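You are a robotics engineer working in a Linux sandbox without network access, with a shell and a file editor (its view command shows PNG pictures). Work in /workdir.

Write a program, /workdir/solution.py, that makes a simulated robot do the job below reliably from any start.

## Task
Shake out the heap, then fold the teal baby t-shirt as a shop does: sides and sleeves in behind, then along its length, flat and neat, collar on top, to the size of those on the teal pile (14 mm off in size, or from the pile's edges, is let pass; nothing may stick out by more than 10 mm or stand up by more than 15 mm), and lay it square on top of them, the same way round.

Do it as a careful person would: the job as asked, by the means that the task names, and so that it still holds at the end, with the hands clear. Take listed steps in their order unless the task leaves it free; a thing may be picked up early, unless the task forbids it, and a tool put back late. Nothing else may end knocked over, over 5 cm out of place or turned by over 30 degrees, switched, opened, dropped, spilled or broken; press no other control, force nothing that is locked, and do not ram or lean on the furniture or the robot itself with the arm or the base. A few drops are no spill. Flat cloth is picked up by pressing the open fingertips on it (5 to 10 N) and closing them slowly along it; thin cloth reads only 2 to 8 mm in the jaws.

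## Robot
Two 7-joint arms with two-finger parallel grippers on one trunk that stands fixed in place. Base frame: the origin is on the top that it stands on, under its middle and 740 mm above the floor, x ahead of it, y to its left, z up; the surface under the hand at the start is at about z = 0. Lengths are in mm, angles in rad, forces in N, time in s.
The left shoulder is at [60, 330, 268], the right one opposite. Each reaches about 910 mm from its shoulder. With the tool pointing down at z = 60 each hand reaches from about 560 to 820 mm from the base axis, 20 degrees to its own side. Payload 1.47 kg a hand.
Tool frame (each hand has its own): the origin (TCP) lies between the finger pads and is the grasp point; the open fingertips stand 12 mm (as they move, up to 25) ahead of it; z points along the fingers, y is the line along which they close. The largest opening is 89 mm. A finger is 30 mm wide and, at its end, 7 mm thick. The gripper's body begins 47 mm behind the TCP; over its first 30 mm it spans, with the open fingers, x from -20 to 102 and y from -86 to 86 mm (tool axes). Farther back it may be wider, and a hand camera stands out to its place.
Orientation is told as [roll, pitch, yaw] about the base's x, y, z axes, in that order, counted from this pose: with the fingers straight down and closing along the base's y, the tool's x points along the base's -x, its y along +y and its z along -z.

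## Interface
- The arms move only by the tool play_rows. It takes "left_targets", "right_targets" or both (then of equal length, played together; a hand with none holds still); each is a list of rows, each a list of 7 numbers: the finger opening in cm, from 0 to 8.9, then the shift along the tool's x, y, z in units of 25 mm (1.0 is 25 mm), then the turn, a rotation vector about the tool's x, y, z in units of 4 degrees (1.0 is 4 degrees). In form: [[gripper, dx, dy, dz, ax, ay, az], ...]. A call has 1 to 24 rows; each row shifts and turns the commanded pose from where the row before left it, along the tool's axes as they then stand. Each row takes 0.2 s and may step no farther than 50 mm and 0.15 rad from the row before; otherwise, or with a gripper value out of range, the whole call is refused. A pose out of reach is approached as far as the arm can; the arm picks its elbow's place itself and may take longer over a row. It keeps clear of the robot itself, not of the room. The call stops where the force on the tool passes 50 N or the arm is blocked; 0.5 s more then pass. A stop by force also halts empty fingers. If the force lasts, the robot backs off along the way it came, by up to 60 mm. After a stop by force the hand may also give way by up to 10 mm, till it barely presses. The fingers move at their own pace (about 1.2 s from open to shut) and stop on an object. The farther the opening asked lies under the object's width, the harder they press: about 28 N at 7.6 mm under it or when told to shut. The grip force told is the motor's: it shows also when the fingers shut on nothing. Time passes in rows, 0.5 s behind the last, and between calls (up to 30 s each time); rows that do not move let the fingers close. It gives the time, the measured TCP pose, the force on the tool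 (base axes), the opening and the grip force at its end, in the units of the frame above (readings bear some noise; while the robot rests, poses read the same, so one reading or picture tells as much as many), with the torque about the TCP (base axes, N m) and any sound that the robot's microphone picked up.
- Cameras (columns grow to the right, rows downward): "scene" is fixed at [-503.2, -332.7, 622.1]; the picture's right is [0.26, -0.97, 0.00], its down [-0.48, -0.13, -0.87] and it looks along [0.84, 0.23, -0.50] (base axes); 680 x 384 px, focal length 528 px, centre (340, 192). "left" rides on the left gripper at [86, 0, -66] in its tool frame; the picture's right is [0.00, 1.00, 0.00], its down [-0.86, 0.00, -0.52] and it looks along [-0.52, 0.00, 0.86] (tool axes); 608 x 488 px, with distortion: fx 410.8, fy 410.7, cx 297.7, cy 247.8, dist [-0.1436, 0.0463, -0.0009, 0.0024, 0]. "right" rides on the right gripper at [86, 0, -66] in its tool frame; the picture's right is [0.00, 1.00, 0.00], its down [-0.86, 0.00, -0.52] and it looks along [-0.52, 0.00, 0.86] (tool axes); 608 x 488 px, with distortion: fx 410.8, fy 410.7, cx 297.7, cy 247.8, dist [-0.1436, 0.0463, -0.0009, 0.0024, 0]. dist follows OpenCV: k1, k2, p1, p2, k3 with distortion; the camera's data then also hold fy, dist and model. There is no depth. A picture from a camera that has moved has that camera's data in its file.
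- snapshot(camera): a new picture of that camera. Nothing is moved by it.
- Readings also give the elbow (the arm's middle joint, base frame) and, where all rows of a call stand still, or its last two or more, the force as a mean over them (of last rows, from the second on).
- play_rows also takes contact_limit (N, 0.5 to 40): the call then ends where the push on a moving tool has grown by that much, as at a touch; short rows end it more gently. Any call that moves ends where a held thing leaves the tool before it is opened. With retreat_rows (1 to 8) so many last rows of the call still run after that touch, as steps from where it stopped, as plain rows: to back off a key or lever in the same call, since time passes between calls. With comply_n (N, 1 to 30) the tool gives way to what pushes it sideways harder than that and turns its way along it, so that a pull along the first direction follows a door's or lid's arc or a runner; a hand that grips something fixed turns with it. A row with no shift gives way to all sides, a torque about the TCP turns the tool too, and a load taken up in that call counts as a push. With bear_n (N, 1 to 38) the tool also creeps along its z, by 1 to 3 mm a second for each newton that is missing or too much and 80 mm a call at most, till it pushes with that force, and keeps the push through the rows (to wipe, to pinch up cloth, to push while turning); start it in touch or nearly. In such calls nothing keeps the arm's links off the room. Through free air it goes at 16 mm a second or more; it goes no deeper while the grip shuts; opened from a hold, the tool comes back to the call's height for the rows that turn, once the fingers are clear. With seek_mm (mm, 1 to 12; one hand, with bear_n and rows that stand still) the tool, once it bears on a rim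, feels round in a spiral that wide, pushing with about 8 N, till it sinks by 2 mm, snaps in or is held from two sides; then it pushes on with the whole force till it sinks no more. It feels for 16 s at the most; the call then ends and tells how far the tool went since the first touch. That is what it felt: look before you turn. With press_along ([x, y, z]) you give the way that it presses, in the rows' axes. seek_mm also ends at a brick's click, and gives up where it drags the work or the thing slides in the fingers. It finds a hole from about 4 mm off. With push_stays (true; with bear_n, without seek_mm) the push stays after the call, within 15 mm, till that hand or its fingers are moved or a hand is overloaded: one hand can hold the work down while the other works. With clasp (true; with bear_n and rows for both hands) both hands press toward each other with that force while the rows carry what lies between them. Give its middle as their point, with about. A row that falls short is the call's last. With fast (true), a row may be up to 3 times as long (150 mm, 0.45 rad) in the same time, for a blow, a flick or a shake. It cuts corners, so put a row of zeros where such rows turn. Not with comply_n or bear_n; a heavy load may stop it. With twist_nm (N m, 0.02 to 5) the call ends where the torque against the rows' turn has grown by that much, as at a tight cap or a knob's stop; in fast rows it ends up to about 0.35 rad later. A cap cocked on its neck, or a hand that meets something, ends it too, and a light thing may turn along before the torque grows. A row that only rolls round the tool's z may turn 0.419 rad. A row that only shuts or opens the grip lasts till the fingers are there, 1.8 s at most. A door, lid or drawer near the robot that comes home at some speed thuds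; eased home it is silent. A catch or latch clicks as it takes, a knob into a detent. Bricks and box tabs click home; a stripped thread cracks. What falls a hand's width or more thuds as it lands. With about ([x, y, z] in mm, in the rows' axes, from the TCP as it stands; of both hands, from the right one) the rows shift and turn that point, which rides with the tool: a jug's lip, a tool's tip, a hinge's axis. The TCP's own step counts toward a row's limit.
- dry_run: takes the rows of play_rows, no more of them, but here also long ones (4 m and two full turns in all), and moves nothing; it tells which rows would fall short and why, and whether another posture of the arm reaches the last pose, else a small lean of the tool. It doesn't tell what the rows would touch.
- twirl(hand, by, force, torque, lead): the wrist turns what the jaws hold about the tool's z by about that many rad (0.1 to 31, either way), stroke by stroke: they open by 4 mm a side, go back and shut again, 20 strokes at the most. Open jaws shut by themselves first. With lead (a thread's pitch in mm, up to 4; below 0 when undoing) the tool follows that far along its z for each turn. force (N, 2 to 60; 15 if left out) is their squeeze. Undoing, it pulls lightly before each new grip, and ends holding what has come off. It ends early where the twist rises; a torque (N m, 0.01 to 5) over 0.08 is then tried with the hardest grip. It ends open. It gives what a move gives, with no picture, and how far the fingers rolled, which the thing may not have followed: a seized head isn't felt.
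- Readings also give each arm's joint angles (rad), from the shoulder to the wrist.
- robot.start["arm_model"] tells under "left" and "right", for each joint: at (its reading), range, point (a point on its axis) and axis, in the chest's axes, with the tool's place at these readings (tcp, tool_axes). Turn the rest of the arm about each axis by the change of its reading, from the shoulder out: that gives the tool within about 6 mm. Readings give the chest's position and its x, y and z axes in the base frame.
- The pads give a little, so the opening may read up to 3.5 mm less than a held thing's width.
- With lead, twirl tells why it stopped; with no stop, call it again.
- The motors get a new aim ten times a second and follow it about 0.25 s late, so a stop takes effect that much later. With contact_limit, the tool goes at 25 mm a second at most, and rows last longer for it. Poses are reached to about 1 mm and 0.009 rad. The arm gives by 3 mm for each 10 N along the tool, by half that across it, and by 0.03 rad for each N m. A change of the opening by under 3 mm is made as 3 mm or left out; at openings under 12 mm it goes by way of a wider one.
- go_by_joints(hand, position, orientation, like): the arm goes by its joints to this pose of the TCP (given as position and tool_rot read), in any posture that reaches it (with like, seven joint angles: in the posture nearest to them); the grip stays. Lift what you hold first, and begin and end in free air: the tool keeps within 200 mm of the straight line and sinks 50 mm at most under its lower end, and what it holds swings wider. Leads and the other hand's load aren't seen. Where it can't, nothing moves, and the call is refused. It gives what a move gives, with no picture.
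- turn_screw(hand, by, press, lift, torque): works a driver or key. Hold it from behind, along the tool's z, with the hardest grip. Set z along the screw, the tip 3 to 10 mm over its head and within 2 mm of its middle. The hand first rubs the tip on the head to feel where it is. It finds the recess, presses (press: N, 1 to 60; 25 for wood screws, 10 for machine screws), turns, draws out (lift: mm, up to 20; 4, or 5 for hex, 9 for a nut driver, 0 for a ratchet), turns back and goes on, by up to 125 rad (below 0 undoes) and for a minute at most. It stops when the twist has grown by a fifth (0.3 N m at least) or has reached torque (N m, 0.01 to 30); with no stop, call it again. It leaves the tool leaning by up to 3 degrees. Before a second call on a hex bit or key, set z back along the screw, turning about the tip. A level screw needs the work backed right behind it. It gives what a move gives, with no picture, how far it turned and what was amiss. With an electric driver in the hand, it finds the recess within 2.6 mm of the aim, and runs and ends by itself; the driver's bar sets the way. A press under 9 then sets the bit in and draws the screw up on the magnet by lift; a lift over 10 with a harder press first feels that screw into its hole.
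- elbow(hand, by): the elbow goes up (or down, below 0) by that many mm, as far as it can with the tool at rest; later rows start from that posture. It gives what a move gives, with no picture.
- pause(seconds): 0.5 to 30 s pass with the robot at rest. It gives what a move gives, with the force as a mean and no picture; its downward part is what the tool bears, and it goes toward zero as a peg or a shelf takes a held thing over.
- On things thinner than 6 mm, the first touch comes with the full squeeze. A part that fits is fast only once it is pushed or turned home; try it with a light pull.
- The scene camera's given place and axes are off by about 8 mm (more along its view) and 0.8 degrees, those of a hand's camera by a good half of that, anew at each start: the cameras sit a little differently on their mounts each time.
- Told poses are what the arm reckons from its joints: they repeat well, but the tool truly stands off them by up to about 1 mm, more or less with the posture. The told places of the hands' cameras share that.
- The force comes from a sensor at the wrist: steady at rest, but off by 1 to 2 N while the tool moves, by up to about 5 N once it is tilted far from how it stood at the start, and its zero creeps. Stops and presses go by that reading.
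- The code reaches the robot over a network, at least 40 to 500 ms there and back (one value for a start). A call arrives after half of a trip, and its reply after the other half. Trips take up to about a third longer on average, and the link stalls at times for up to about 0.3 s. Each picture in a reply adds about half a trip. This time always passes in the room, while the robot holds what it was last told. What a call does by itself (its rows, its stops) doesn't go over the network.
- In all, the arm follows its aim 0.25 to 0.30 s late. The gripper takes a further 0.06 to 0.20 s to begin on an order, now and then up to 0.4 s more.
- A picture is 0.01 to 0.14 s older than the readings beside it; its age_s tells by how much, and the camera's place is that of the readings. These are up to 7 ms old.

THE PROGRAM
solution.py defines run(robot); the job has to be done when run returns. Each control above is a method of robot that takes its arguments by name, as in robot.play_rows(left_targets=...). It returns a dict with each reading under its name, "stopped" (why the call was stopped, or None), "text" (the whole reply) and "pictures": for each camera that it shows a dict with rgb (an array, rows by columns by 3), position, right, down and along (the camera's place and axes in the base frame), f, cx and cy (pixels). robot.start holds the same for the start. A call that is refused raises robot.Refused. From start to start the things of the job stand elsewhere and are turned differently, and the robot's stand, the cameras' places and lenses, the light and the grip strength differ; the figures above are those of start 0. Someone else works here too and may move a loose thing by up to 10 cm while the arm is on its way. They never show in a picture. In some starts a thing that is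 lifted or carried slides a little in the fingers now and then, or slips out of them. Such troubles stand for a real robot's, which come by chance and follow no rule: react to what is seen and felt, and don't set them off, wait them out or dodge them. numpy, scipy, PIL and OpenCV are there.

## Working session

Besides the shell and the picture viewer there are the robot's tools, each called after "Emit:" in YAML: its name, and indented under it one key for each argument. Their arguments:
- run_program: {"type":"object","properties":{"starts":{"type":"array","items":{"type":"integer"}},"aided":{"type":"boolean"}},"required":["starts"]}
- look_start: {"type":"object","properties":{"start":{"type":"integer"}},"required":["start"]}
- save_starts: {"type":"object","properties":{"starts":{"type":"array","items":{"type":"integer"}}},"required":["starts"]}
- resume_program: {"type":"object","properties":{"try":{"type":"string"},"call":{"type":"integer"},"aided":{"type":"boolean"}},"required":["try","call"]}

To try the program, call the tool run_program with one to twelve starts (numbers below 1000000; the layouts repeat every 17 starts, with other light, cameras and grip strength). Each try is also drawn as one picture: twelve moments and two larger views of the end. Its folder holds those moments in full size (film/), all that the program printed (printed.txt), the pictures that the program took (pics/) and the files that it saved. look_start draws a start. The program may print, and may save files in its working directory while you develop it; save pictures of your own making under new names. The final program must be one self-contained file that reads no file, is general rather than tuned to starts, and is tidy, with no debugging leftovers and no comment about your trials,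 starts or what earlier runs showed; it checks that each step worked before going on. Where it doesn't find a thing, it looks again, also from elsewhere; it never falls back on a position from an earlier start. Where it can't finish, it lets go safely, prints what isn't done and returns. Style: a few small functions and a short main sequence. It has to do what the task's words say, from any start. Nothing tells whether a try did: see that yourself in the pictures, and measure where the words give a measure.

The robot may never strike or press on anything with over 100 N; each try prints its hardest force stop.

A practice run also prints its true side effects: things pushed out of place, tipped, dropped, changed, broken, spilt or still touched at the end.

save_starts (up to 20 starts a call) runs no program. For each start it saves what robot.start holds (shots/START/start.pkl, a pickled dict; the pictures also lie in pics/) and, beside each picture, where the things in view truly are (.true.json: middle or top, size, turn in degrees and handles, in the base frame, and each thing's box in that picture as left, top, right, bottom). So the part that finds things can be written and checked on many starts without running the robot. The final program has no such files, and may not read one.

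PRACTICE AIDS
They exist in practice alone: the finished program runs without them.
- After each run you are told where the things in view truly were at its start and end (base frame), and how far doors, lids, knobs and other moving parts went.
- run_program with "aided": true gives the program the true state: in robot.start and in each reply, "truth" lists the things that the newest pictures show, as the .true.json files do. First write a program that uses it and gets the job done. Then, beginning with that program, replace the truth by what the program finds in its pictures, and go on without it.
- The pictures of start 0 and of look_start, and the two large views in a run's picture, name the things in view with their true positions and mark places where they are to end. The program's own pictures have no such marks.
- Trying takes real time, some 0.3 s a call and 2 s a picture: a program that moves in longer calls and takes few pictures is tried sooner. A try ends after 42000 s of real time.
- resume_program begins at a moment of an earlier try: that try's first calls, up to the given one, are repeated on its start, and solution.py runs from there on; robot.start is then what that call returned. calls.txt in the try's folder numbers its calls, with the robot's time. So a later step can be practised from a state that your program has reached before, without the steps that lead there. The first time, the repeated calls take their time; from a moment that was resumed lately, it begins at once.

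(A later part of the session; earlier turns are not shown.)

Emit:
run_program:
  starts: [374,375,377,378,380,382,383,385,386,388,389,390]

```text
start 374: the program ran to its end; ended at 1640 s after 774 calls; force stops 0; side effects: none; picture: runs/054_start374/film.png
truly, at the start (base frame, mm): teal baby t-shirt middle [133.0, -106.0, 32.0], its own corners (two of the hem, then the upper outer ends) [[86.0, -142.0, 2.0], [119.0, -129.0, 2.0], [216.0, -157.0, 5.0], [98.0, -33.0, 6.0]], the middle of its top edge [217.0, -61.0, 8.0], 23% lying open; folded baby t-shirt middle [245.0, -573.0, 30.0], turned -99.0 degrees; purple washcloth middle [469.0, -359.0, 28.0], its own corners [[479.0, -351.0, 11.0], [563.0, -323.0, 19.0], [568.0, -302.0, 27.0], [359.0, -298.0, 27.0]], 25% lying open; small wicker basket middle [463.0, -350.0, 35.0], turned -90.0 degrees; folded baby t-shirt middle [253.0, -578.0, 10.0], turned -101.0 degrees; box leaflet middle [537.0, 180.0, 133.0], turned -90.0 degrees; filler leaflet middle [537.0, -670.0, 133.0], turned -90.0 degrees
truly, at the end (base frame, mm): teal baby t-shirt middle [240.0, -567.0, 51.0], its own corners (two of the hem, then the upper outer ends) [[334.0, -555.0, 54.0], [314.0, -624.0, 49.0], [243.0, -584.0, 45.0], [252.0, -528.0, 49.0]], the middle of its top edge [313.0, -583.0, 47.0], 29% lying open; folded baby t-shirt middle [246.0, -574.0, 30.0], turned -99.0 degrees; folded baby t-shirt middle [253.0, -578.0, 10.0], turned -101.0 degrees; purple washcloth middle [469.0, -359.0, 28.0], its own corners [[479.0, -351.0, 11.0], [563.0, -323.0, 19.0], [568.0, -302.0, 27.0], [359.0, -298.0, 27.0]], 25% lying open; small wicker basket middle [463.0, -350.0, 35.0], turned -90.0 degrees
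This attempt is given up: the shirt does not lie flat on the pile.
The shirt lies folded on the pile.

start 375: the program ran to its end; ended at 563 s after 256 calls; force stops 0; side effects: none; picture: runs/054_start375/film.png
truly, at the start (base frame, mm): teal baby t-shirt middle [133.0, -106.0, 32.0], its own corners (two of the hem, then the upper outer ends) [[86.0, -142.0, 2.0], [119.0, -129.0, 2.0], [216.0, -157.0, 5.0], [98.0, -33.0, 6.0]], the middle of its top edge [217.0, -61.0, 8.0], 23% lying open; filler leaflet middle [537.0, -670.0, 133.0], turned -90.0 degrees; purple washcloth middle [469.0, -359.0, 28.0], its own corners [[479.0, -351.0, 11.0], [563.0, -323.0, 19.0], [568.0, -302.0, 27.0], [359.0, -298.0, 27.0]], 25% lying open; small wicker basket middle [463.0, -350.0, 35.0], turned -90.0 degrees; folded baby t-shirt middle [183.0, -528.0, 30.0], turned -63.0 degrees; folded baby t-shirt middle [188.0, -517.0, 10.0], turned -66.0 degrees; box leaflet middle [537.0, 180.0, 133.0], turned -90.0 degrees
truly, at the end (base frame, mm): teal baby t-shirt middle [178.0, -533.0, 50.0], its own corners (two of the hem, then the upper outer ends) [[236.0, -456.0, 51.0], [268.0, -526.0, 50.0], [186.0, -495.0, 50.0], [202.0, -569.0, 54.0]], the middle of its top edge [248.0, -496.0, 47.0], 29% lying open; folded baby t-shirt middle [182.0, -529.0, 30.0], turned -63.0 degrees; folded baby t-shirt middle [188.0, -517.0, 10.0], turned -66.0 degrees; purple washcloth middle [469.0, -359.0, 28.0], its own corners [[479.0, -351.0, 11.0], [563.0, -323.0, 19.0], [568.0, -302.0, 27.0], [359.0, -298.0, 27.0]], 25% lying open; small wicker basket middle [463.0, -350.0, 35.0], turned -90.0 degrees; filler leaflet middle [537.0, -670.0, 133.0],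 turned -90.0 degrees
The shirt lies folded on the pile.

start 377: the program ran to its end; ended at 440 s after 217 calls; force stops 0; side effects: none; picture: runs/054_start377/film.png
truly, at the start (base frame, mm): teal baby t-shirt middle [133.0, -106.0, 32.0], its own corners (two of the hem, then the upper outer ends) [[86.0, -141.0, 2.0], [119.0, -129.0, 2.0], [216.0, -157.0, 5.0], [98.0, -33.0, 6.0]], the middle of its top edge [217.0, -61.0, 8.0], 23% lying open; box leaflet middle [537.0, 180.0, 133.0], turned -90.0 degrees; folded baby t-shirt middle [178.0, -530.0, 30.0], turned -107.0 degrees; filler leaflet middle [537.0, -670.0, 133.0], turned -90.0 degrees; folded baby t-shirt middle [186.0, -537.0, 10.0], turned -109.0 degrees; purple washcloth middle [469.0, -359.0, 28.0], its own corners [[479.0, -351.0, 11.0], [563.0, -323.0, 19.0], [568.0, -302.0, 27.0], [359.0, -298.0, 27.0]], 25% lying open; small wicker basket middle [463.0, -350.0, 35.0], turned -90.0 degrees
truly, at the end (base frame, mm): teal baby t-shirt middle [168.0, -528.0, 51.0], its own corners (two of the hem, then the upper outer ends) [[270.0, -503.0, 54.0], [240.0, -589.0, 49.0], [192.0, -493.0, 49.0], [170.0, -546.0, 50.0]], the middle of its top edge [231.0, -548.0, 46.0], 31% lying open; folded baby t-shirt middle [178.0, -530.0, 30.0], turned -106.0 degrees; folded baby t-shirt middle [186.0, -537.0, 10.0], turned -109.0 degrees; purple washcloth middle [469.0, -359.0, 28.0], its own corners [[479.0, -351.0, 11.0], [563.0, -323.0, 19.0], [568.0, -302.0, 27.0], [359.0, -298.0, 27.0]], 25% lying open; small wicker basket middle [463.0, -350.0, 35.0], turned -90.0 degrees; filler leaflet middle [537.0, -670.0, 133.0], turned -90.0 degrees
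The shirt lies folded on the pile.

start 378: the program ran to its end; ended at 455 s after 218 calls; force stops 0; side effects: none; picture: runs/054_start378/film.png
truly, at the start (base frame, mm): teal baby t-shirt middle [133.0, -106.0, 32.0], its own corners (two of the hem, then the upper outer ends) [[86.0, -142.0, 2.0], [119.0, -129.0, 2.0], [216.0, -157.0, 5.0], [98.0, -33.0, 6.0]], the middle of its top edge [217.0, -61.0, 8.0], 23% lying open; purple washcloth middle [469.0, -359.0, 28.0], its own corners [[479.0, -351.0, 11.0], [563.0, -323.0, 19.0], [568.0, -302.0, 27.0], [359.0, -298.0, 27.0]], 25% lying open; small wicker basket middle [463.0, -350.0, 35.0], turned -90.0 degrees; filler leaflet middle [537.0, -670.0, 133.0], turned -90.0 degrees; folded baby t-shirt middle [218.0, -594.0, 30.0], turned -111.0 degrees; box leaflet middle [537.0, 180.0, 133.0], turned -90.0 degrees; folded baby t-shirt middle [226.0, -598.0, 10.0], turned -113.0 degrees
truly, at the end (base frame, mm): teal baby t-shirt middle [206.0, -588.0, 51.0], its own corners (two of the hem, then the upper outer ends) [[301.0, -585.0, 52.0], [276.0, -655.0, 53.0], [175.0, -627.0, 50.0], [199.0, -587.0, 56.0]], the middle of its top edge [273.0, -628.0, 47.0], 30% lying open; folded baby t-shirt middle [218.0, -594.0, 30.0], turned -111.0 degrees; folded baby t-shirt middle [226.0, -598.0, 10.0], turned -113.0 degrees; purple washcloth middle [469.0, -359.0, 28.0], its own corners [[479.0, -351.0, 11.0], [563.0, -323.0, 19.0], [568.0, -302.0, 27.0], [359.0, -298.0, 27.0]], 25% lying open; small wicker basket middle [463.0, -350.0, 35.0], turned -90.0 degrees; filler leaflet middle [537.0, -670.0, 133.0], turned -90.0 degrees
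The shirt lies folded on the pile.

start 380: the program ran to its end; ended at 462 s after 211 calls; force stops 0; side effects: none; picture: runs/054_start380/film.png
truly, at the start (base frame, mm): teal baby t-shirt middle [133.0, -106.0, 32.0], its own corners (two of the hem, then the upper outer ends) [[86.0, -142.0, 2.0], [119.0, -129.0, 2.0], [216.0, -157.0, 5.0], [98.0, -33.0, 6.0]], the middle of its top edge [217.0, -61.0, 8.0], 23% lying open; filler leaflet middle [537.0, -670.0, 133.0], turned -90.0 degrees; box leaflet middle [537.0, 180.0, 133.0], turned -90.0 degrees; purple washcloth middle [469.0, -359.0, 28.0], its own corners [[479.0, -351.0, 11.0], [563.0, -323.0, 19.0], [568.0, -302.0, 27.0], [359.0, -298.0, 27.0]], 25% lying open; small wicker basket middle [463.0, -350.0, 35.0], turned -90.0 degrees; folded baby t-shirt middle [202.0, -480.0, 30.0], turned -96.0 degrees; folded baby t-shirt middle [210.0, -483.0, 10.0], turned -99.0 degrees
truly, at the end (base frame, mm): teal baby t-shirt middle [195.0, -483.0, 51.0], its own corners (two of the hem, then the upper outer ends) [[290.0, -462.0, 55.0], [276.0, -536.0, 53.0], [197.0, -457.0, 48.0], [192.0, -500.0, 59.0]], the middle of its top edge [265.0, -500.0, 46.0], 29% lying open; folded baby t-shirt middle [202.0, -482.0, 30.0], turned -97.0 degrees; folded baby t-shirt middle [210.0, -483.0, 10.0], turned -99.0 degrees; purple washcloth middle [469.0, -359.0, 28.0], its own corners [[479.0, -351.0, 11.0], [563.0, -323.0, 19.0], [568.0, -302.0, 27.0], [359.0, -298.0, 27.0]], 25% lying open; small wicker basket middle [463.0, -350.0, 35.0], turned -90.0 degrees; filler leaflet middle [537.0, -670.0, 133.0], turned -90.0 degrees
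The shirt lies folded on the pile.

start 382: the program ran to its end; ended at 1666 s after 798 calls; force stops 0; side effects: none; picture: runs/054_start382/film.png
truly, at the start (base frame, mm): teal baby t-shirt middle [133.0, -106.0, 32.0], its own corners (two of the hem, then the upper outer ends) [[86.0, -142.0, 2.0], [119.0, -129.0, 2.0], [216.0, -157.0, 5.0], [98.0, -33.0, 6.0]], the middle of its top edge [217.0, -61.0, 8.0], 23% lying open; purple washcloth middle [469.0, -359.0, 28.0], its own corners [[479.0, -351.0, 11.0], [563.0, -323.0, 19.0], [568.0, -302.0, 27.0], [359.0, -298.0, 27.0]], 25% lying open; small wicker basket middle [463.0, -350.0, 35.0], turned -90.0 degrees; box leaflet middle [537.0, 180.0, 133.0], turned -90.0 degrees; filler leaflet middle [537.0, -670.0, 133.0], turned -90.0 degrees; folded baby t-shirt middle [191.0, -510.0, 30.0], turned -64.0 degrees; folded baby t-shirt middle [196.0, -498.0, 10.0], turned -67.0 degrees
truly, at the end (base frame, mm): teal baby t-shirt middle [182.0, -513.0, 51.0], its own corners (two of the hem, then the upper outer ends) [[249.0, -435.0, 53.0], [278.0, -510.0, 55.0], [212.0, -547.0, 49.0], [197.0, -533.0, 56.0]], the middle of its top edge [251.0, -492.0, 50.0], 30% lying open; folded baby t-shirt middle [192.0, -510.0, 30.0], turned -64.0 degrees; folded baby t-shirt middle [196.0, -498.0, 10.0], turned -67.0 degrees; purple washcloth middle [469.0, -359.0, 28.0], its own corners [[479.0, -351.0, 11.0], [563.0, -323.0, 19.0], [568.0, -302.0, 27.0], [359.0, -298.0, 27.0]], 25% lying open; small wicker basket middle [463.0, -350.0, 35.0], turned -90.0 degrees; filler leaflet middle [537.0, -670.0, 133.0], turned -90.0 degrees
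This attempt is given up: the shirt does not lie square on the pile.
The shirt lies folded on the pile.

start 383: the program ran to its end; ended at 442 s after 212 calls; force stops 0; side effects: none; picture: runs/054_start383/film.png
truly, at the start (base frame, mm): teal baby t-shirt middle [133.0, -106.0, 32.0], its own corners (two of the hem, then the upper outer ends) [[86.0, -141.0, 2.0], [119.0, -129.0, 2.0], [216.0, -157.0, 5.0], [98.0, -33.0, 6.0]], the middle of its top edge [217.0, -61.0, 8.0], 23% lying open; filler leaflet middle [537.0, -670.0, 133.0], turned -90.0 degrees; box leaflet middle [537.0, 180.0, 133.0], turned -90.0 degrees; folded baby t-shirt middle [222.0, -595.0, 30.0], turned -64.0 degrees; purple washcloth middle [469.0, -359.0, 28.0], its own corners [[479.0, -351.0, 11.0], [563.0, -323.0, 19.0], [568.0, -302.0, 27.0], [359.0, -298.0, 27.0]], 25% lying open; folded baby t-shirt middle [227.0, -583.0, 10.0], turned -67.0 degrees; small wicker basket middle [463.0, -350.0, 35.0], turned -90.0 degrees
truly, at the end (base frame, mm): teal baby t-shirt middle [213.0, -601.0, 51.0], its own corners (two of the hem, then the upper outer ends) [[275.0, -525.0, 52.0], [305.0, -592.0, 57.0], [200.0, -557.0, 49.0], [238.0, -627.0, 54.0]], the middle of its top edge [277.0, -578.0, 55.0], 29% lying open; folded baby t-shirt middle [222.0, -595.0, 30.0], turned -64.0 degrees; folded baby t-shirt middle [227.0, -583.0, 10.0], turned -67.0 degrees; purple washcloth middle [469.0, -359.0, 28.0], its own corners [[479.0, -351.0, 11.0], [563.0, -323.0, 19.0], [568.0, -302.0, 27.0], [359.0, -298.0, 27.0]], 25% lying open; small wicker basket middle [463.0, -350.0, 35.0], turned -90.0 degrees; filler leaflet middle [537.0, -670.0, 133.0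], turned -90.0 degrees
The shirt lies folded on the pile.

start 385: the program ran to its end; ended at 505 s after 236 calls; force stops 0; side effects: none; picture: runs/054_start385/film.png
truly, at the start (base frame, mm): teal baby t-shirt middle [133.0, -106.0, 32.0], its own corners (two of the hem, then the upper outer ends) [[86.0, -141.0, 2.0], [119.0, -129.0, 2.0], [216.0, -157.0, 5.0], [98.0, -33.0, 6.0]], the middle of its top edge [217.0, -61.0, 8.0], 23% lying open; filler leaflet middle [537.0, -670.0, 133.0], turned -90.0 degrees; folded baby t-shirt middle [227.0, -591.0, 30.0], turned -102.0 degrees; folded baby t-shirt middle [235.0, -597.0, 10.0], turned -105.0 degrees; purple washcloth middle [469.0, -359.0, 28.0], its own corners [[479.0, -351.0, 11.0], [563.0, -323.0, 19.0], [568.0, -302.0, 27.0], [359.0, -298.0, 27.0]], 25% lying open; box leaflet middle [537.0, 180.0, 133.0], turned -90.0 degrees; small wicker basket middle [463.0, -350.0, 35.0], turned -90.0 degrees
truly, at the end (base frame, mm): teal baby t-shirt middle [218.0, -588.0, 51.0], its own corners (two of the hem, then the upper outer ends) [[314.0, -570.0, 58.0], [295.0, -651.0, 53.0], [245.0, -564.0, 49.0], [221.0, -619.0, 51.0]], the middle of its top edge [284.0, -610.0, 51.0], 29% lying open; folded baby t-shirt middle [227.0, -591.0, 30.0], turned -102.0 degrees; folded baby t-shirt middle [235.0, -597.0, 10.0], turned -105.0 degrees; purple washcloth middle [469.0, -359.0, 28.0], its own corners [[479.0, -351.0, 11.0], [563.0, -323.0, 19.0], [568.0, -302.0, 27.0], [359.0, -298.0, 27.0]], 25% lying open; small wicker basket middle [463.0, -350.0, 35.0], turned -90.0 degrees; filler leaflet middle [537.0, -670.0, 133.0], turned -90.0 degrees
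The shirt lies folded on the pile.

start 386: the program ran to its end; ended at 484 s after 211 calls; force stops 0; side effects: none; picture: runs/054_start386/film.png
truly, at the start (base frame, mm): teal baby t-shirt middle [133.0, -106.0, 32.0], its own corners (two of the hem, then the upper outer ends) [[86.0, -142.0, 2.0], [119.0, -129.0, 2.0], [216.0, -157.0, 5.0], [98.0, -33.0, 6.0]], the middle of its top edge [217.0, -61.0, 8.0], 23% lying open; purple washcloth middle [469.0, -359.0, 28.0], its own corners [[479.0, -351.0, 11.0], [563.0, -323.0, 19.0], [568.0, -302.0, 27.0], [359.0, -298.0, 27.0]], 25% lying open; small wicker basket middle [463.0, -350.0, 35.0], turned -90.0 degrees; filler leaflet middle [537.0, -670.0, 133.0], turned -90.0 degrees; box leaflet middle [537.0, 180.0, 133.0], turned -90.0 degrees; folded baby t-shirt middle [193.0, -559.0, 30.0], turned -98.0 degrees; folded baby t-shirt middle [201.0, -564.0, 10.0], turned -101.0 degrees
truly, at the end (base frame, mm): teal baby t-shirt middle [184.0, -557.0, 51.0], its own corners (two of the hem, then the upper outer ends) [[280.0, -542.0, 52.0], [260.0, -612.0, 50.0], [201.0, -526.0, 50.0], [190.0, -579.0, 50.0]], the middle of its top edge [257.0, -575.0, 48.0], 29% lying open; folded baby t-shirt middle [193.0, -559.0, 30.0], turned -98.0 degrees; folded baby t-shirt middle [201.0, -564.0, 10.0], turned -101.0 degrees; purple washcloth middle [469.0, -359.0, 28.0], its own corners [[479.0, -351.0, 11.0], [563.0, -323.0, 19.0], [568.0, -302.0, 27.0], [359.0, -298.0, 27.0]], 25% lying open; small wicker basket middle [463.0, -350.0, 35.0], turned -90.0 degrees; filler leaflet middle [537.0, -670.0, 133.0], turned -90.0 degrees
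The shirt lies folded on the pile.

start 388: the program ran to its end; ended at 447 s after 210 calls; force stops 0; side effects: none; picture: runs/054_start388/film.png
truly, at the start (base frame, mm): teal baby t-shirt middle [133.0, -106.0, 32.0], its own corners (two of the hem, then the upper outer ends) [[86.0, -142.0, 2.0], [119.0, -129.0, 2.0], [216.0, -157.0, 5.0], [98.0, -33.0, 6.0]], the middle of its top edge [217.0, -61.0, 8.0], 23% lying open; filler leaflet middle [537.0, -670.0, 133.0], turned -90.0 degrees; box leaflet middle [537.0, 180.0, 133.0], turned -90.0 degrees; purple washcloth middle [469.0, -359.0, 28.0], its own corners [[479.0, -351.0, 11.0], [563.0, -323.0, 19.0], [568.0, -302.0, 27.0], [359.0, -298.0, 27.0]], 25% lying open; folded baby t-shirt middle [212.0, -564.0, 30.0], turned -92.0 degrees; small wicker basket middle [463.0, -350.0, 35.0], turned -90.0 degrees; folded baby t-shirt middle [220.0, -564.0, 10.0], turned -94.0 degrees
truly, at the end (base frame, mm): teal baby t-shirt middle [203.0, -566.0, 50.0], its own corners (two of the hem, then the upper outer ends) [[294.0, -536.0, 54.0], [286.0, -605.0, 50.0], [225.0, -535.0, 50.0], [209.0, -610.0, 56.0]], the middle of its top edge [276.0, -565.0, 46.0], 29% lying open; folded baby t-shirt middle [212.0, -565.0, 30.0], turned -92.0 degrees; folded baby t-shirt middle [220.0, -564.0, 10.0], turned -94.0 degrees; purple washcloth middle [469.0, -359.0, 28.0], its own corners [[479.0, -351.0, 11.0], [563.0, -323.0, 19.0], [568.0, -302.0, 27.0], [359.0, -298.0, 27.0]], 25% lying open; small wicker basket middle [463.0, -350.0, 35.0], turned -90.0 degrees; filler leaflet middle [537.0, -670.0, 133.0], turned -90.0 degrees
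The shirt lies folded on the pile.

start 389: the program ran to its end; ended at 481 s after 229 calls; force stops 0; side effects: none; picture: runs/054_start389/film.png
truly, at the start (base frame, mm): teal baby t-shirt middle [133.0, -106.0, 32.0], its own corners (two of the hem, then the upper outer ends) [[86.0, -141.0, 2.0], [119.0, -129.0, 2.0], [216.0, -157.0, 5.0], [98.0, -33.0, 6.0]], the middle of its top edge [217.0, -61.0, 8.0], 23% lying open; purple washcloth middle [469.0, -359.0, 28.0], its own corners [[479.0, -351.0, 11.0], [563.0, -323.0, 19.0], [568.0, -302.0, 27.0], [359.0, -298.0, 27.0]], 25% lying open; small wicker basket middle [463.0, -350.0, 35.0], turned -90.0 degrees; filler leaflet middle [537.0, -670.0, 133.0], turned -90.0 degrees; folded baby t-shirt middle [201.0, -534.0, 30.0], turned -89.0 degrees; folded baby t-shirt middle [209.0, -531.0, 10.0], turned -92.0 degrees; box leaflet middle [537.0, 180.0, 133.0], turned -90.0 degrees
truly, at the end (base frame, mm): teal baby t-shirt middle [195.0, -536.0, 51.0], its own corners (two of the hem, then the upper outer ends) [[281.0, -501.0, 51.0], [274.0, -568.0, 51.0], [223.0, -505.0, 51.0], [202.0, -553.0, 52.0]], the middle of its top edge [271.0, -540.0, 47.0], 28% lying open; folded baby t-shirt middle [201.0, -534.0, 30.0], turned -89.0 degrees; folded baby t-shirt middle [209.0, -531.0, 10.0], turned -92.0 degrees; purple washcloth middle [469.0, -359.0, 28.0], its own corners [[479.0, -351.0, 11.0], [563.0, -323.0, 19.0], [568.0, -302.0, 27.0], [359.0, -298.0, 27.0]], 25% lying open; small wicker basket middle [463.0, -350.0, 35.0], turned -90.0 degrees; filler leaflet middle [537.0, -670.0, 133.0], turned -90.0 degrees
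The shirt lies folded on the pile.

start 390: the program ran to its end; ended at 490 s after 229 calls; force stops 0; side effects: none; picture: runs/054_start390/film.png
truly, at the start (base frame, mm): teal baby t-shirt middle [133.0, -106.0, 32.0], its own corners (two of the hem, then the upper outer ends) [[86.0, -142.0, 2.0], [119.0, -129.0, 2.0], [216.0, -157.0, 5.0], [98.0, -33.0, 6.0]], the middle of its top edge [217.0, -61.0, 8.0], 23% lying open; folded baby t-shirt middle [233.0, -581.0, 30.0], turned -53.0 degrees; folded baby t-shirt middle [235.0, -574.0, 10.0], turned -56.0 degrees; filler leaflet middle [537.0, -670.0, 133.0], turned -90.0 degrees; purple washcloth middle [469.0, -359.0, 28.0], its own corners [[479.0, -351.0, 11.0], [563.0, -323.0, 19.0], [568.0, -302.0, 27.0], [359.0, -298.0, 27.0]], 25% lying open; small wicker basket middle [463.0, -350.0, 35.0], turned -90.0 degrees; box leaflet middle [537.0, 180.0, 133.0], turned -90.0 degrees
truly, at the end (base frame, mm): teal baby t-shirt middle [226.0, -589.0, 51.0], its own corners (two of the hem, then the upper outer ends) [[275.0, -508.0, 51.0], [310.0, -562.0, 53.0], [216.0, -546.0, 50.0], [242.0, -607.0, 52.0]], the middle of its top edge [285.0, -545.0, 46.0], 29% lying open; folded baby t-shirt middle [233.0, -581.0, 30.0], turned -53.0 degrees; folded baby t-shirt middle [235.0, -574.0, 10.0], turned -56.0 degrees; purple washcloth middle [469.0, -359.0, 28.0], its own corners [[479.0, -351.0, 11.0], [563.0, -323.0, 19.0], [568.0, -302.0, 27.0], [359.0, -298.0, 27.0]], 25% lying open; small wicker basket middle [463.0, -350.0, 35.0], turned -90.0 degrees; filler leaflet middle [537.0, -670.0, 133.0], turned -90.0 degrees
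The shirt lies folded on the pile.
```

```bash
cd /workdir; cmp solution.py dev/final_v17.py && echo same; ls runs | tail -15; ls runs/054_start374 runs/054_start374/film; ls runs/054_start374/pics | tail
```

```text
same
053_start369
053_start370
053_start373
054_start374
054_start375
054_start377
054_start378
054_start380
054_start382
054_start383
054_start385
054_start386
054_start388
054_start389
054_start390
runs/054_start374:
calls.txt
film
film.png
pics
printed.txt
solution.py

runs/054_start374/film:
00_0s.png
01_57s.png
02_100s.png
03_166s.png
04_260s.png
05_403s.png
06_560s.png
07_767s.png
08_946s.png
09_1168s.png
10_1368s.png
11_1640s.png
818_right.json
818_right.png
821_right.json
821_right.png
831_right.json
831_right.png
834_right.json
834_right.png
837_right.json
837_right.png
```

```bash
cd /workdir; sed -n 1,420p solution.py
```

```text
from contextlib import suppress
from itertools import permutations, product

import cv2
import numpy as np
from scipy.ndimage import distance_transform_edt, gaussian_filter1d, map_coordinates, maximum_filter1d
from scipy.optimize import least_squares
from scipy.spatial.transform import Rotation

# Lengths are in mm and angles in degrees. A hand's pose is [x, y, z, yaw, lean x, lean y, opening]: the point
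# between its fingertips, the heading that its camera looks toward, and the way that its wrist leans.
HANDS = ("left", "right")
SIDE = {"left": 1, "right": -1}
BASE = {"left": np.array([60.0, 330.0]), "right": np.array([60.0, -330.0])}
CAMERA = np.array([86.0, 0.0, -66.0])
OPEN = 89.0
PARKS = {hand: np.array([260, 460 * SIDE[hand], 328, 180, 0, 0, OPEN]) for hand in HANDS}
# Spheres (x, y, z, radius) that cover a hand, in its tool frame; the last two move out with the fingers.
HAND_SHAPE = np.array([[0, 0, 0, 20], [0, 0, -75, 55], [88, 0, -68, 28], [-15, 0, -125, 48], [0, 0, -180, 45],
                       [0, 20, -62, 24], [0, -20, -62, 24]])
# The robot's mast and arm bases as upright cylinders (x, y, radius, height).
POSTS = np.array([[0, 0, 25, 600], [0, 0, 50, 70], [48, 0, 32, 105], [60, 330, 60, 330], [60, -330, 60, 330]])

# The flat shirt's outline as (distance from the hem, distance from the middle line).
HALF_PATTERN = np.array([[0, 126], [188, 129], [182, 168], [245, 205], [298, 114], [320, 65], [336, 45]])
PATTERN = np.vstack([HALF_PATTERN, [[324, 0]], HALF_PATTERN[::-1] * [1, -1]]).astype(float)
HEM, LENGTH, PRINT_TO_COLLAR = 252.0, 336.0, 139.0
# The dark lines on one half of the collar as (distance from the neck, distance from the middle line).
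COLLAR_SEAMS = ([[39, 37], [22, 50], [2, 56], [34, 112]], [[15, 0], [11, 36], [-1, 40]])
SETTLING = 13.5  # by how much the folded shirt widens as it is moved and flattened
ROUNDS = 7


class Setback(Exception):
    """A step did not work as planned."""


# ---------------------------------------------------------------- geometry

def norm(v):
    return np.linalg.norm(v, axis=-1)


def unit(v):
    return np.asarray(v, float) / max(norm(v), 1e-9)


def heading(v):
    return np.degrees(np.arctan2(v[1], v[0]))


def direction(angle):
    return np.array([np.cos(np.radians(angle)), np.sin(np.radians(angle))])


def across(v):
    return np.array([-v[1], v[0]])


def wrap(angle, period=360):
    return (angle + period / 2) % period - period / 2


def pose(at, z, yaw, opening=0.0, lean=(0, 0)):
    return np.array([at[0], at[1], z, yaw, *lean, opening], float)


def moved(p, by=(0, 0), dz=0.0, opening=None):
    return np.r_[p[:3] + [*by, dz], p[3:6], p[6] if opening is None else opening]


def turning(*angles):
    return cv2.Rodrigues(np.radians(angles))[0]


def attitude(p):
    return turning(-p[5], p[4], 0) @ turning(0, 0, p[3])


def tool_axes(p):
    return attitude(p) * [-1, 1, -1]


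def on_tool(p, points=(0, 0, 0)):
    """Where points of the tool frame are at a pose. The fingertips stand farther ahead as they close."""
    tips = np.sqrt(52.3 ** 2 - (p[6] / 2 - 10) ** 2) - 26.9
    return p[:3] + np.subtract(points, [0, 0, tips]) @ tool_axes(p).T


def spheres(p):
    return on_tool(p, HAND_SHAPE[:, :3] * [1, 1 + p[6] / 40, 1])


def easy_yaw(hand, at):
    """The yaw at which the wrist is in the middle of its range."""
    return 180 + heading(np.asarray(at)[:2] - BASE[hand])


def wrist_yaw(hand, at, yaw):
    return easy_yaw(hand, at) + wrap(yaw - easy_yaw(hand, at))


def view_pose(at, height, yaw, tilt=20.0):
    """The pose that puts the hand's camera at this height over a point."""
    p = pose(at, height, yaw, OPEN, tilt * direction(yaw))
    p[:3] += p[:3] - on_tool(p, CAMERA)
    return p


def arc(hand, start, goal, count):
    """Poses on the way from one to another that bends round the arm's base."""
    ends = np.array([start[:2], goal[:2]]) - BASE[hand]
    way = np.linspace(start, goal, count + 1)
    way[:, :2] = BASE[hand] + (np.linspace(*norm(ends), count + 1) * direction(np.linspace(*heading(ends.T), count + 1))).T
    return way[1:]


def arm_joints(hand, p):
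    """Where the shoulder, the elbow and the wrist are at a pose."""
    shoulder = np.array([*BASE[hand], 268])
    way = on_tool(p, [0, 0, -247]) - shoulder
    outward = unit(way * [1, 1, 0])
    way -= 76 * outward
    rise = np.arctan2(way[2], way @ outward) + np.arccos(np.clip((298 ** 2 + way @ way - 351 ** 2) / (596 * norm(way)), -1, 1))
    return shoulder, shoulder + 298 * (np.cos(rise) * outward + [0, 0, np.sin(rise)]), shoulder + way


def reach_margin(hand, p):
    """By how many mm, or degrees of the wrist, a pose lies inside the arm's range."""
    shoulder, elbow, wrist = arm_joints(hand, p)
    span = norm(wrist - shoulder)
    mast = min(norm(np.linspace(BASE[hand], p[:2], 25)).min() - 75, norm(elbow[:2]) - 85)
    other = (norm(spheres(p)[:, :2] - BASE[hand] * [1, -1]) - HAND_SHAPE[:, 3]).min() - 150
    return min(span - 135, 5 * (640 - span), mast, other, 2 * (171 - abs(p[3] - easy_yaw(hand, p))))


def within_reach(hand, p):
    """The pose, leaned with its fingertips level if it lies too near the arm's base."""
    if reach_margin(hand, p) > 8:
        return p
    leaned = [p + [0, 0, 0.17 * abs(tilt), 0, *(tilt * direction(p[3])), 0] for tilt in (0, 4, -4, 8, -8)]
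    return max(leaned, key=lambda q: min(reach_margin(hand, q), 8))


def post_margin(p, posts=POSTS):
    centres = spheres(p)[:, None]
    beside = norm(centres[..., :2] - posts[:, :2]) - posts[:, 2]
    above = np.maximum(centres[..., 2] - posts[:, 3], 0)
    return (np.hypot(np.maximum(beside, 0), above) - HAND_SHAPE[:, 3:]).min()


def arm_margin(p, hand, other):
    """The gap between a hand and the upper arm and forearm of the other hand."""
    shoulder, elbow, wrist = arm_joints(hand, other)
    links = np.vstack([np.linspace(shoulder, elbow, 8), np.linspace(elbow, wrist, 10)])
    return (norm(spheres(p)[:, None] - links) - HAND_SHAPE[:, 3:] - np.repeat([130, 85], [8, 10])).min()


def pair_margin(left, right):
    """The gap between the two hands, between each and the other arm, or between the two arms seen from above."""
    hands = norm(spheres(left)[:, None] - spheres(right)) - HAND_SHAPE[:, 3] - HAND_SHAPE[:, 3:]
    arms = [np.linspace(BASE[hand], p[:2], 25) for hand, p in zip(HANDS, (left, right))]
    return min(hands.min(), norm(arms[0][:, None] - arms[1]).min() - 90, arm_margin(left, "right", right), arm_margin(right, "left", left))


# ---------------------------------------------------------------- motion

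class Arms:
    """Moves both hands through waypoints and keeps track of their commanded poses."""

    def __init__(self, robot):
        self.robot, self.reading, self.at = robot, robot.start, {}
        for hand in HANDS:
            where, opening = self.reading[hand + "_position"], self.opening(hand)
            self.at[hand] = pose(where, 0, easy_yaw(hand, where), opening * (opening > 15))
            self.sync(hand)

    def opening(self, hand):
        return self.reading[hand + "_gripper_width"]

    def sync(self, hand):
        """Take the measured pose as the commanded one."""
        at, turn = self.at[hand], Rotation.from_euler("xyz", self.reading[hand + "_tool_rot"]).as_matrix()
        at[4:6] = unit(turn[:2, 2]) * np.degrees(np.arcsin(norm(turn[:2, 2])))
        at[3] += heading(attitude(at).T @ turn[:, 0])
        at[:3] += self.reading[hand + "_position"] - on_tool(at)

    def rows(self, hand, poses):
        rows = []
        for p in poses:
            axes = tool_axes(self.at[hand])
            shift = (on_tool(p) - on_tool(self.at[hand])) @ axes / 25
            turn = Rotation.from_matrix(axes.T @ tool_axes(p)).as_rotvec(degrees=True) / 4
            rows.append([float(v) for v in (np.clip(p[6] / 10, 0, 8.9), *shift, *turn)])
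            self.at[hand] = p.copy()
        return rows

    def move(self, paths, step=45.0, **options):
        """Play the hands' waypoints together, in rows of at most `step` mm."""
        paths = {h: [self.at[h], *np.atleast_2d(np.array(p, float))] for h, p in paths.items()}
        count = max(len(p) for p in paths.values())
        paths = {h: np.array(p + [p[-1]] * (count - len(p))) for h, p in paths.items()}
        turn = 20.0 if step > 49 else 7.0
        times = []
        for i in range(count - 1):
            shift = max(norm(on_tool(p[i + 1]) - on_tool(p[i])) for p in paths.values())
            angle = max(norm(p[i + 1, 3:6] - p[i, 3:6]) for p in paths.values())
            n = max(1, int(np.ceil(max(shift / step, angle / turn))))
            times += list(i + np.arange(1, n + 1) / n)
        if step > 49:
            options["fast"] = True
        for first in range(0, len(times), 24):
            rows = {h + "_targets": self.rows(h, np.array([np.interp(times[first:first + 24], range(count), c)
                                                           for c in p.T]).T) for h, p in paths.items()}
            try:
                self.reading = self.robot.play_rows(**rows, **options)
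            except self.robot.Refused as refusal:
                self.reading = {**self.reading, "stopped": str(refusal)}
            if not self.arrived(paths, "contact_limit" in options):
                break

    def arrived(self, hands, may_touch):
        stopped = self.reading["stopped"]
        for hand in hands:
            miss = norm(self.reading[hand + "_position"] - on_tool(self.at[hand]))
            if stopped or miss > 4 + 0.4 * norm(self.reading[hand + "_ft_force"]):
                self.sync(hand)
                if not stopped and miss > 15:
                    stopped = f"the {hand} hand fell short by {miss:.0f} mm"
        if stopped and not (may_touch and "as was asked" in stopped):
            raise Setback(stopped)
        return not stopped

    def swing(self, hand, goal):
        """Go by the joints, so that the elbow ends above the line from the arm's base to its hand."""
        goal, easy = moved(goal, opening=self.at[hand][6]), easy_yaw(hand, goal)
        like = np.radians([SIDE[hand] * (180 - easy), 0, 0, 115, 0, 80, SIDE[hand] * (goal[3] - easy)])
        try:
            self.reading = self.robot.go_by_joints(hand=hand, position=on_tool(goal).tolist(), like=like.tolist(),
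                                                   orientation=Rotation.from_matrix(attitude(goal)).as_euler("xyz").tolist())
        except self.robot.Refused:
            return self.move({hand: arc(hand, self.at[hand], goal, 12)})
        self.at[hand] = goal
        self.arrived([hand], False)


# ---------------------------------------------------------------- seeing

def project(picture, points):
    """Pixel places of points in the base frame."""
    rays = (points - np.float32(picture["position"])) @ np.float32(camera_axes(picture))
    x, y = rays[..., 0] / rays[..., 2], rays[..., 1] / rays[..., 2]
    k1, k2, p1, p2, _ = np.float32(picture["dist"])
    r2 = x * x + y * y
    scale = np.where((rays[..., 2] > 1) & (r2 < 1.5), 1 + k1 * r2 + k2 * r2 * r2, 1e3)
    u = picture["cx"] + picture["f"] * (x * scale + 2 * p1 * x * y + p2 * (r2 + 2 * x * x))
    v = picture["cy"] + picture["fy"] * (y * scale + 2 * p2 * x * y + p1 * (r2 + 2 * y * y))
    return u.astype(np.float32), v.astype(np.float32)


def camera_axes(picture):
    return np.array([picture[name] for name in ("right", "down", "along")]).T


def remounted(picture, error):
    """The picture with its camera shifted and turned by `error`, given in the camera's axes."""
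    axes = camera_axes(picture)
    right, down, along = (axes @ Rotation.from_rotvec(error[3:], degrees=True).as_matrix()).T
    return dict(picture, position=picture["position"] + axes @ error[:3], right=right, down=down, along=along)


class TopView:
    """A picture redrawn on the level z, one pixel to the mm: pixel = (x, y) - origin."""

    def __init__(self, picture, centre, z=2.0, half=(330, 330)):
        self.picture, self.origin, self.level = picture, np.round(centre[:2]) - half, z
        axes = [np.float32(first + np.arange(2 * h)) for first, h in zip(self.origin, half)]
        u, v = project(picture, np.concatenate(np.meshgrid(*axes, np.float32(z)), axis=2))
        rgb = np.ascontiguousarray(picture["rgb"])
        self.rgb = cv2.remap(rgb, u, v, cv2.INTER_LINEAR)
        fingers = cv2.blur(rgb.max(2), (5, 5)) < 55
        fingers[:rgb.shape[0] * 2 // 3] = False
        clear = ~grow(opened(fingers, 5), 6)
        self.seen = grow(cv2.remap(clear.astype(np.uint8), u, v, cv2.INTER_NEAREST), -2)
        smooth = cv2.GaussianBlur(self.rgb.astype(np.float32), (0, 0), 1.2)
        self.light = smooth.mean(2)
        red, green, blue = np.moveaxis(smooth / (3 * self.light[..., None] + 15), 2, 0)
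        self.yellowness = (red + green) / 2 - blue
        wood = self.seen & (self.yellowness > 0.07)
        self.greenness = green - red - (np.median((green - red)[wood]) if wood.any() else -0.07)
        self.tint = self.yellowness - (np.median(self.yellowness[wood]) if wood.any() else 0.12)
        self.teal = self.seen & (self.greenness > 0.095) & (green > red + 0.015)

    def grain(self, scale=6):
        """Local contrast, free of shading."""
        level = np.log(self.light + 10)
        return level - cv2.GaussianBlur(level, (0, 0), scale)

    def bare_table(self):
        rough = cv2.blur(np.abs(self.grain()), (13, 13)) > 0.05
        return opened(self.seen & (self.greenness < 0.04) & (self.yellowness > 0.04) & ~rough, 8)

    def raised(self, mask, z):
        """Where the lines of sight onto a mask pass through the level z."""
        *foot, height = self.picture["position"] - [*self.origin, 0]
        shrink = cv2.getRotationMatrix2D(tuple(foot), 0, 1 - z / height)
        return cv2.warpAffine(mask.astype(np.uint8), shrink, mask.shape[::-1]) > 0


def grow(mask, by):
    """Widen a mask by some mm, or shrink it if `by` is negative."""
    disc = cv2.getStructuringElement(cv2.MORPH_ELLIPSE, (2 * abs(by) + 1,) * 2)
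    return (cv2.dilate if by > 0 else cv2.erode)(mask.astype(np.uint8), disc) > 0


def opened(mask, by):
    return grow(grow(mask, -by), by)


def outlines(mask, least=6000):
    found = cv2.findContours(mask.astype(np.uint8), cv2.RETR_EXTERNAL, cv2.CHAIN_APPROX_NONE)[0]
    return sorted((c[:, 0] for c in found if cv2.contourArea(c) > least), key=cv2.contourArea, reverse=True)


def filled(polygon, shape):
    return cv2.fillPoly(np.zeros(shape, np.uint8), [np.round(polygon).astype(np.int32)], 1) > 0


def depth_map(mask):
    """How far each pixel lies outside a mask (negative: inside)."""
    return distance_transform_edt(~mask) - distance_transform_edt(mask)


def sample(image, places):
    x, y = np.moveaxis(np.round(places).astype(int), -1, 0)
    return image[np.clip(y, 0, image.shape[0] - 1), np.clip(x, 0, image.shape[1] - 1)]


def mount_error(pictures, centre):
    """Find how a hand's camera sits on its mount, so that the table agrees in all its pictures."""
    error = np.zeros(6)
    for _ in range(2):
        views = [TopView(remounted(p, error), centre, 0) for p in pictures]
        layers = [(v.grain(), grow(v.bare_table(), -26)) for v in views]
        pairs = [(a, b, matches(*layers[a], *layers[b])) for a in range(len(views)) for b in range(a)]
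        pairs = [(views[a].picture, views[b].picture, m + np.tile(views[0].origin, 2)) for a, b, m in pairs if len(m)]

        def misfit(change):
            gaps = [landing(a, m[:, :2], change) - landing(b, m[:, 2:], change) for a, b, m in pairs]
            return np.concatenate([g.ravel() for g in gaps] + [(error + change) / np.repeat([4, 0.5], 3)])

        error = error + least_squares(misfit, np.zeros(6), loss="cauchy").x
    return error


def matches(first, first_ok, second, second_ok, size=24, reach=22):
    """Places (x1, y1, x2, y2) at which the same patch of wood shows in two top views."""
    found, edge = [], size + reach
    for y, x in np.argwhere((first_ok & second_ok)[edge:-edge:20, edge:-edge:20]) * 20 + edge:
        score = cv2.matchTemplate(second[y - edge:y + edge, x - edge:x + edge],
                                  first[y - size:y + size, x - size:x + size], cv2.TM_CCOEFF_NORMED)
        _, best, _, (dx, dy) = cv2.minMaxLoc(score)
        if best > 0.45:
            found.append([x, y, x + dx - reach, y + dy - reach])
    return np.array(found, float)


def landing(picture, places, change):
    """Where the rays through these places on the table land once the camera is remounted."""
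    moved = remounted(picture, change)
    rays = (np.c_[places, np.zeros(len(places))] - picture["position"]) @ camera_axes(picture) @ camera_axes(moved).T
    return (moved["position"] - rays * moved["position"][2] / rays[:, 2:])[:, :2]


class Cloth:
    """The silhouette of one piece of teal cloth in a top view."""

    def __init__(self, view, contour):
        hull = filled(cv2.convexHull(contour)[:, 0], view.seen.shape)
        printed = opened(hull & view.seen & ~view.teal & (np.abs(view.tint) > 0.055), 2)
        contour = outlines(grow(grow(filled(contour, hull.shape) | printed, 2), -2), 0)[0]
        self.view, self.mask = view, filled(contour, hull.shape)
        self.whole = not (grow(self.mask, 3) & ~view.seen).any()
        self.area = self.mask.sum()
        self.points = np.argwhere(self.mask)[::7, ::-1] + view.origin
        self.centre = self.points.mean(0)
        self.yellow = np.argwhere(self.mask & (view.tint > 0.045))[:, ::-1] + view.origin
        self.face_up = len(self.yellow) > 150
        loop = contour[::1 if cv2.contourArea(contour, True) > 0 else -1] + view.origin
        run = np.cumsum(norm(loop - np.roll(loop, 1, 0)))
        self.outline = np.array([np.interp(np.arange(0, run[-1], 2.0), run, c) for c in loop.T]).T
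        self.stitched = self.stitching() > 0.03

    def corners(self, arm=15):
        """Convex corners as (place on the outline, inward direction, turn), the sharpest first."""
        before = self.outline - np.roll(self.outline, arm, 0)
        after = np.roll(self.outline, -arm, 0) - self.outline
        turn = wrap(heading(after.T) - heading(before.T))
        peak = (turn == maximum_filter1d(turn, 2 * arm - 5, mode="wrap")) & (turn > 35)
        order = sorted(np.flatnonzero(peak), key=lambda i: -turn[i])
        return [(i, unit(unit(after[i]) - unit(before[i])), turn[i]) for i in order]

    def stitching(self):
        """For each place on the outline, how clearly a stitched line runs a finger's width inside it."""
        smooth = gaussian_filter1d(self.outline, 5, axis=0, mode="wrap")
        ahead = np.roll(smooth, -5, 0) - np.roll(smooth, 5, 0)
        inward = (across(ahead.T) / norm(ahead)).T
        places = smooth[:, None] + inward[:, None] * np.arange(4, 29)[:, None] - self.view.origin
        shade = gaussian_filter1d(map_coordinates(self.view.grain(), places.T[::-1], order=1), 6, mode="wrap")
        return (np.minimum(shade[:-10], shade[10:]) - shade[5:-5]).max(0)

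    def stitched_edge(self, shortest, longest):
        """The axes at the middle of a straight, stitched edge of some length, if there is one."""
        for (a, *_), (b, *_) in permutations(self.corners(), 2):
            stitched, edge = np.roll(self.stitched, -a)[:(b - a) % len(self.outline)], self.outline[b] - self.outline[a]
            if shortest < norm(edge) <= 2 * len(stitched) < min(longest, 1.1 * norm(edge)) and stitched.mean() > 0.65:
                return Frame(self.outline[a] + edge / 2, across(edge))

    def farthest_tips(self, apart=0):
        """The two points that lie farthest from each other, among those that are at least `apart` in x."""
```

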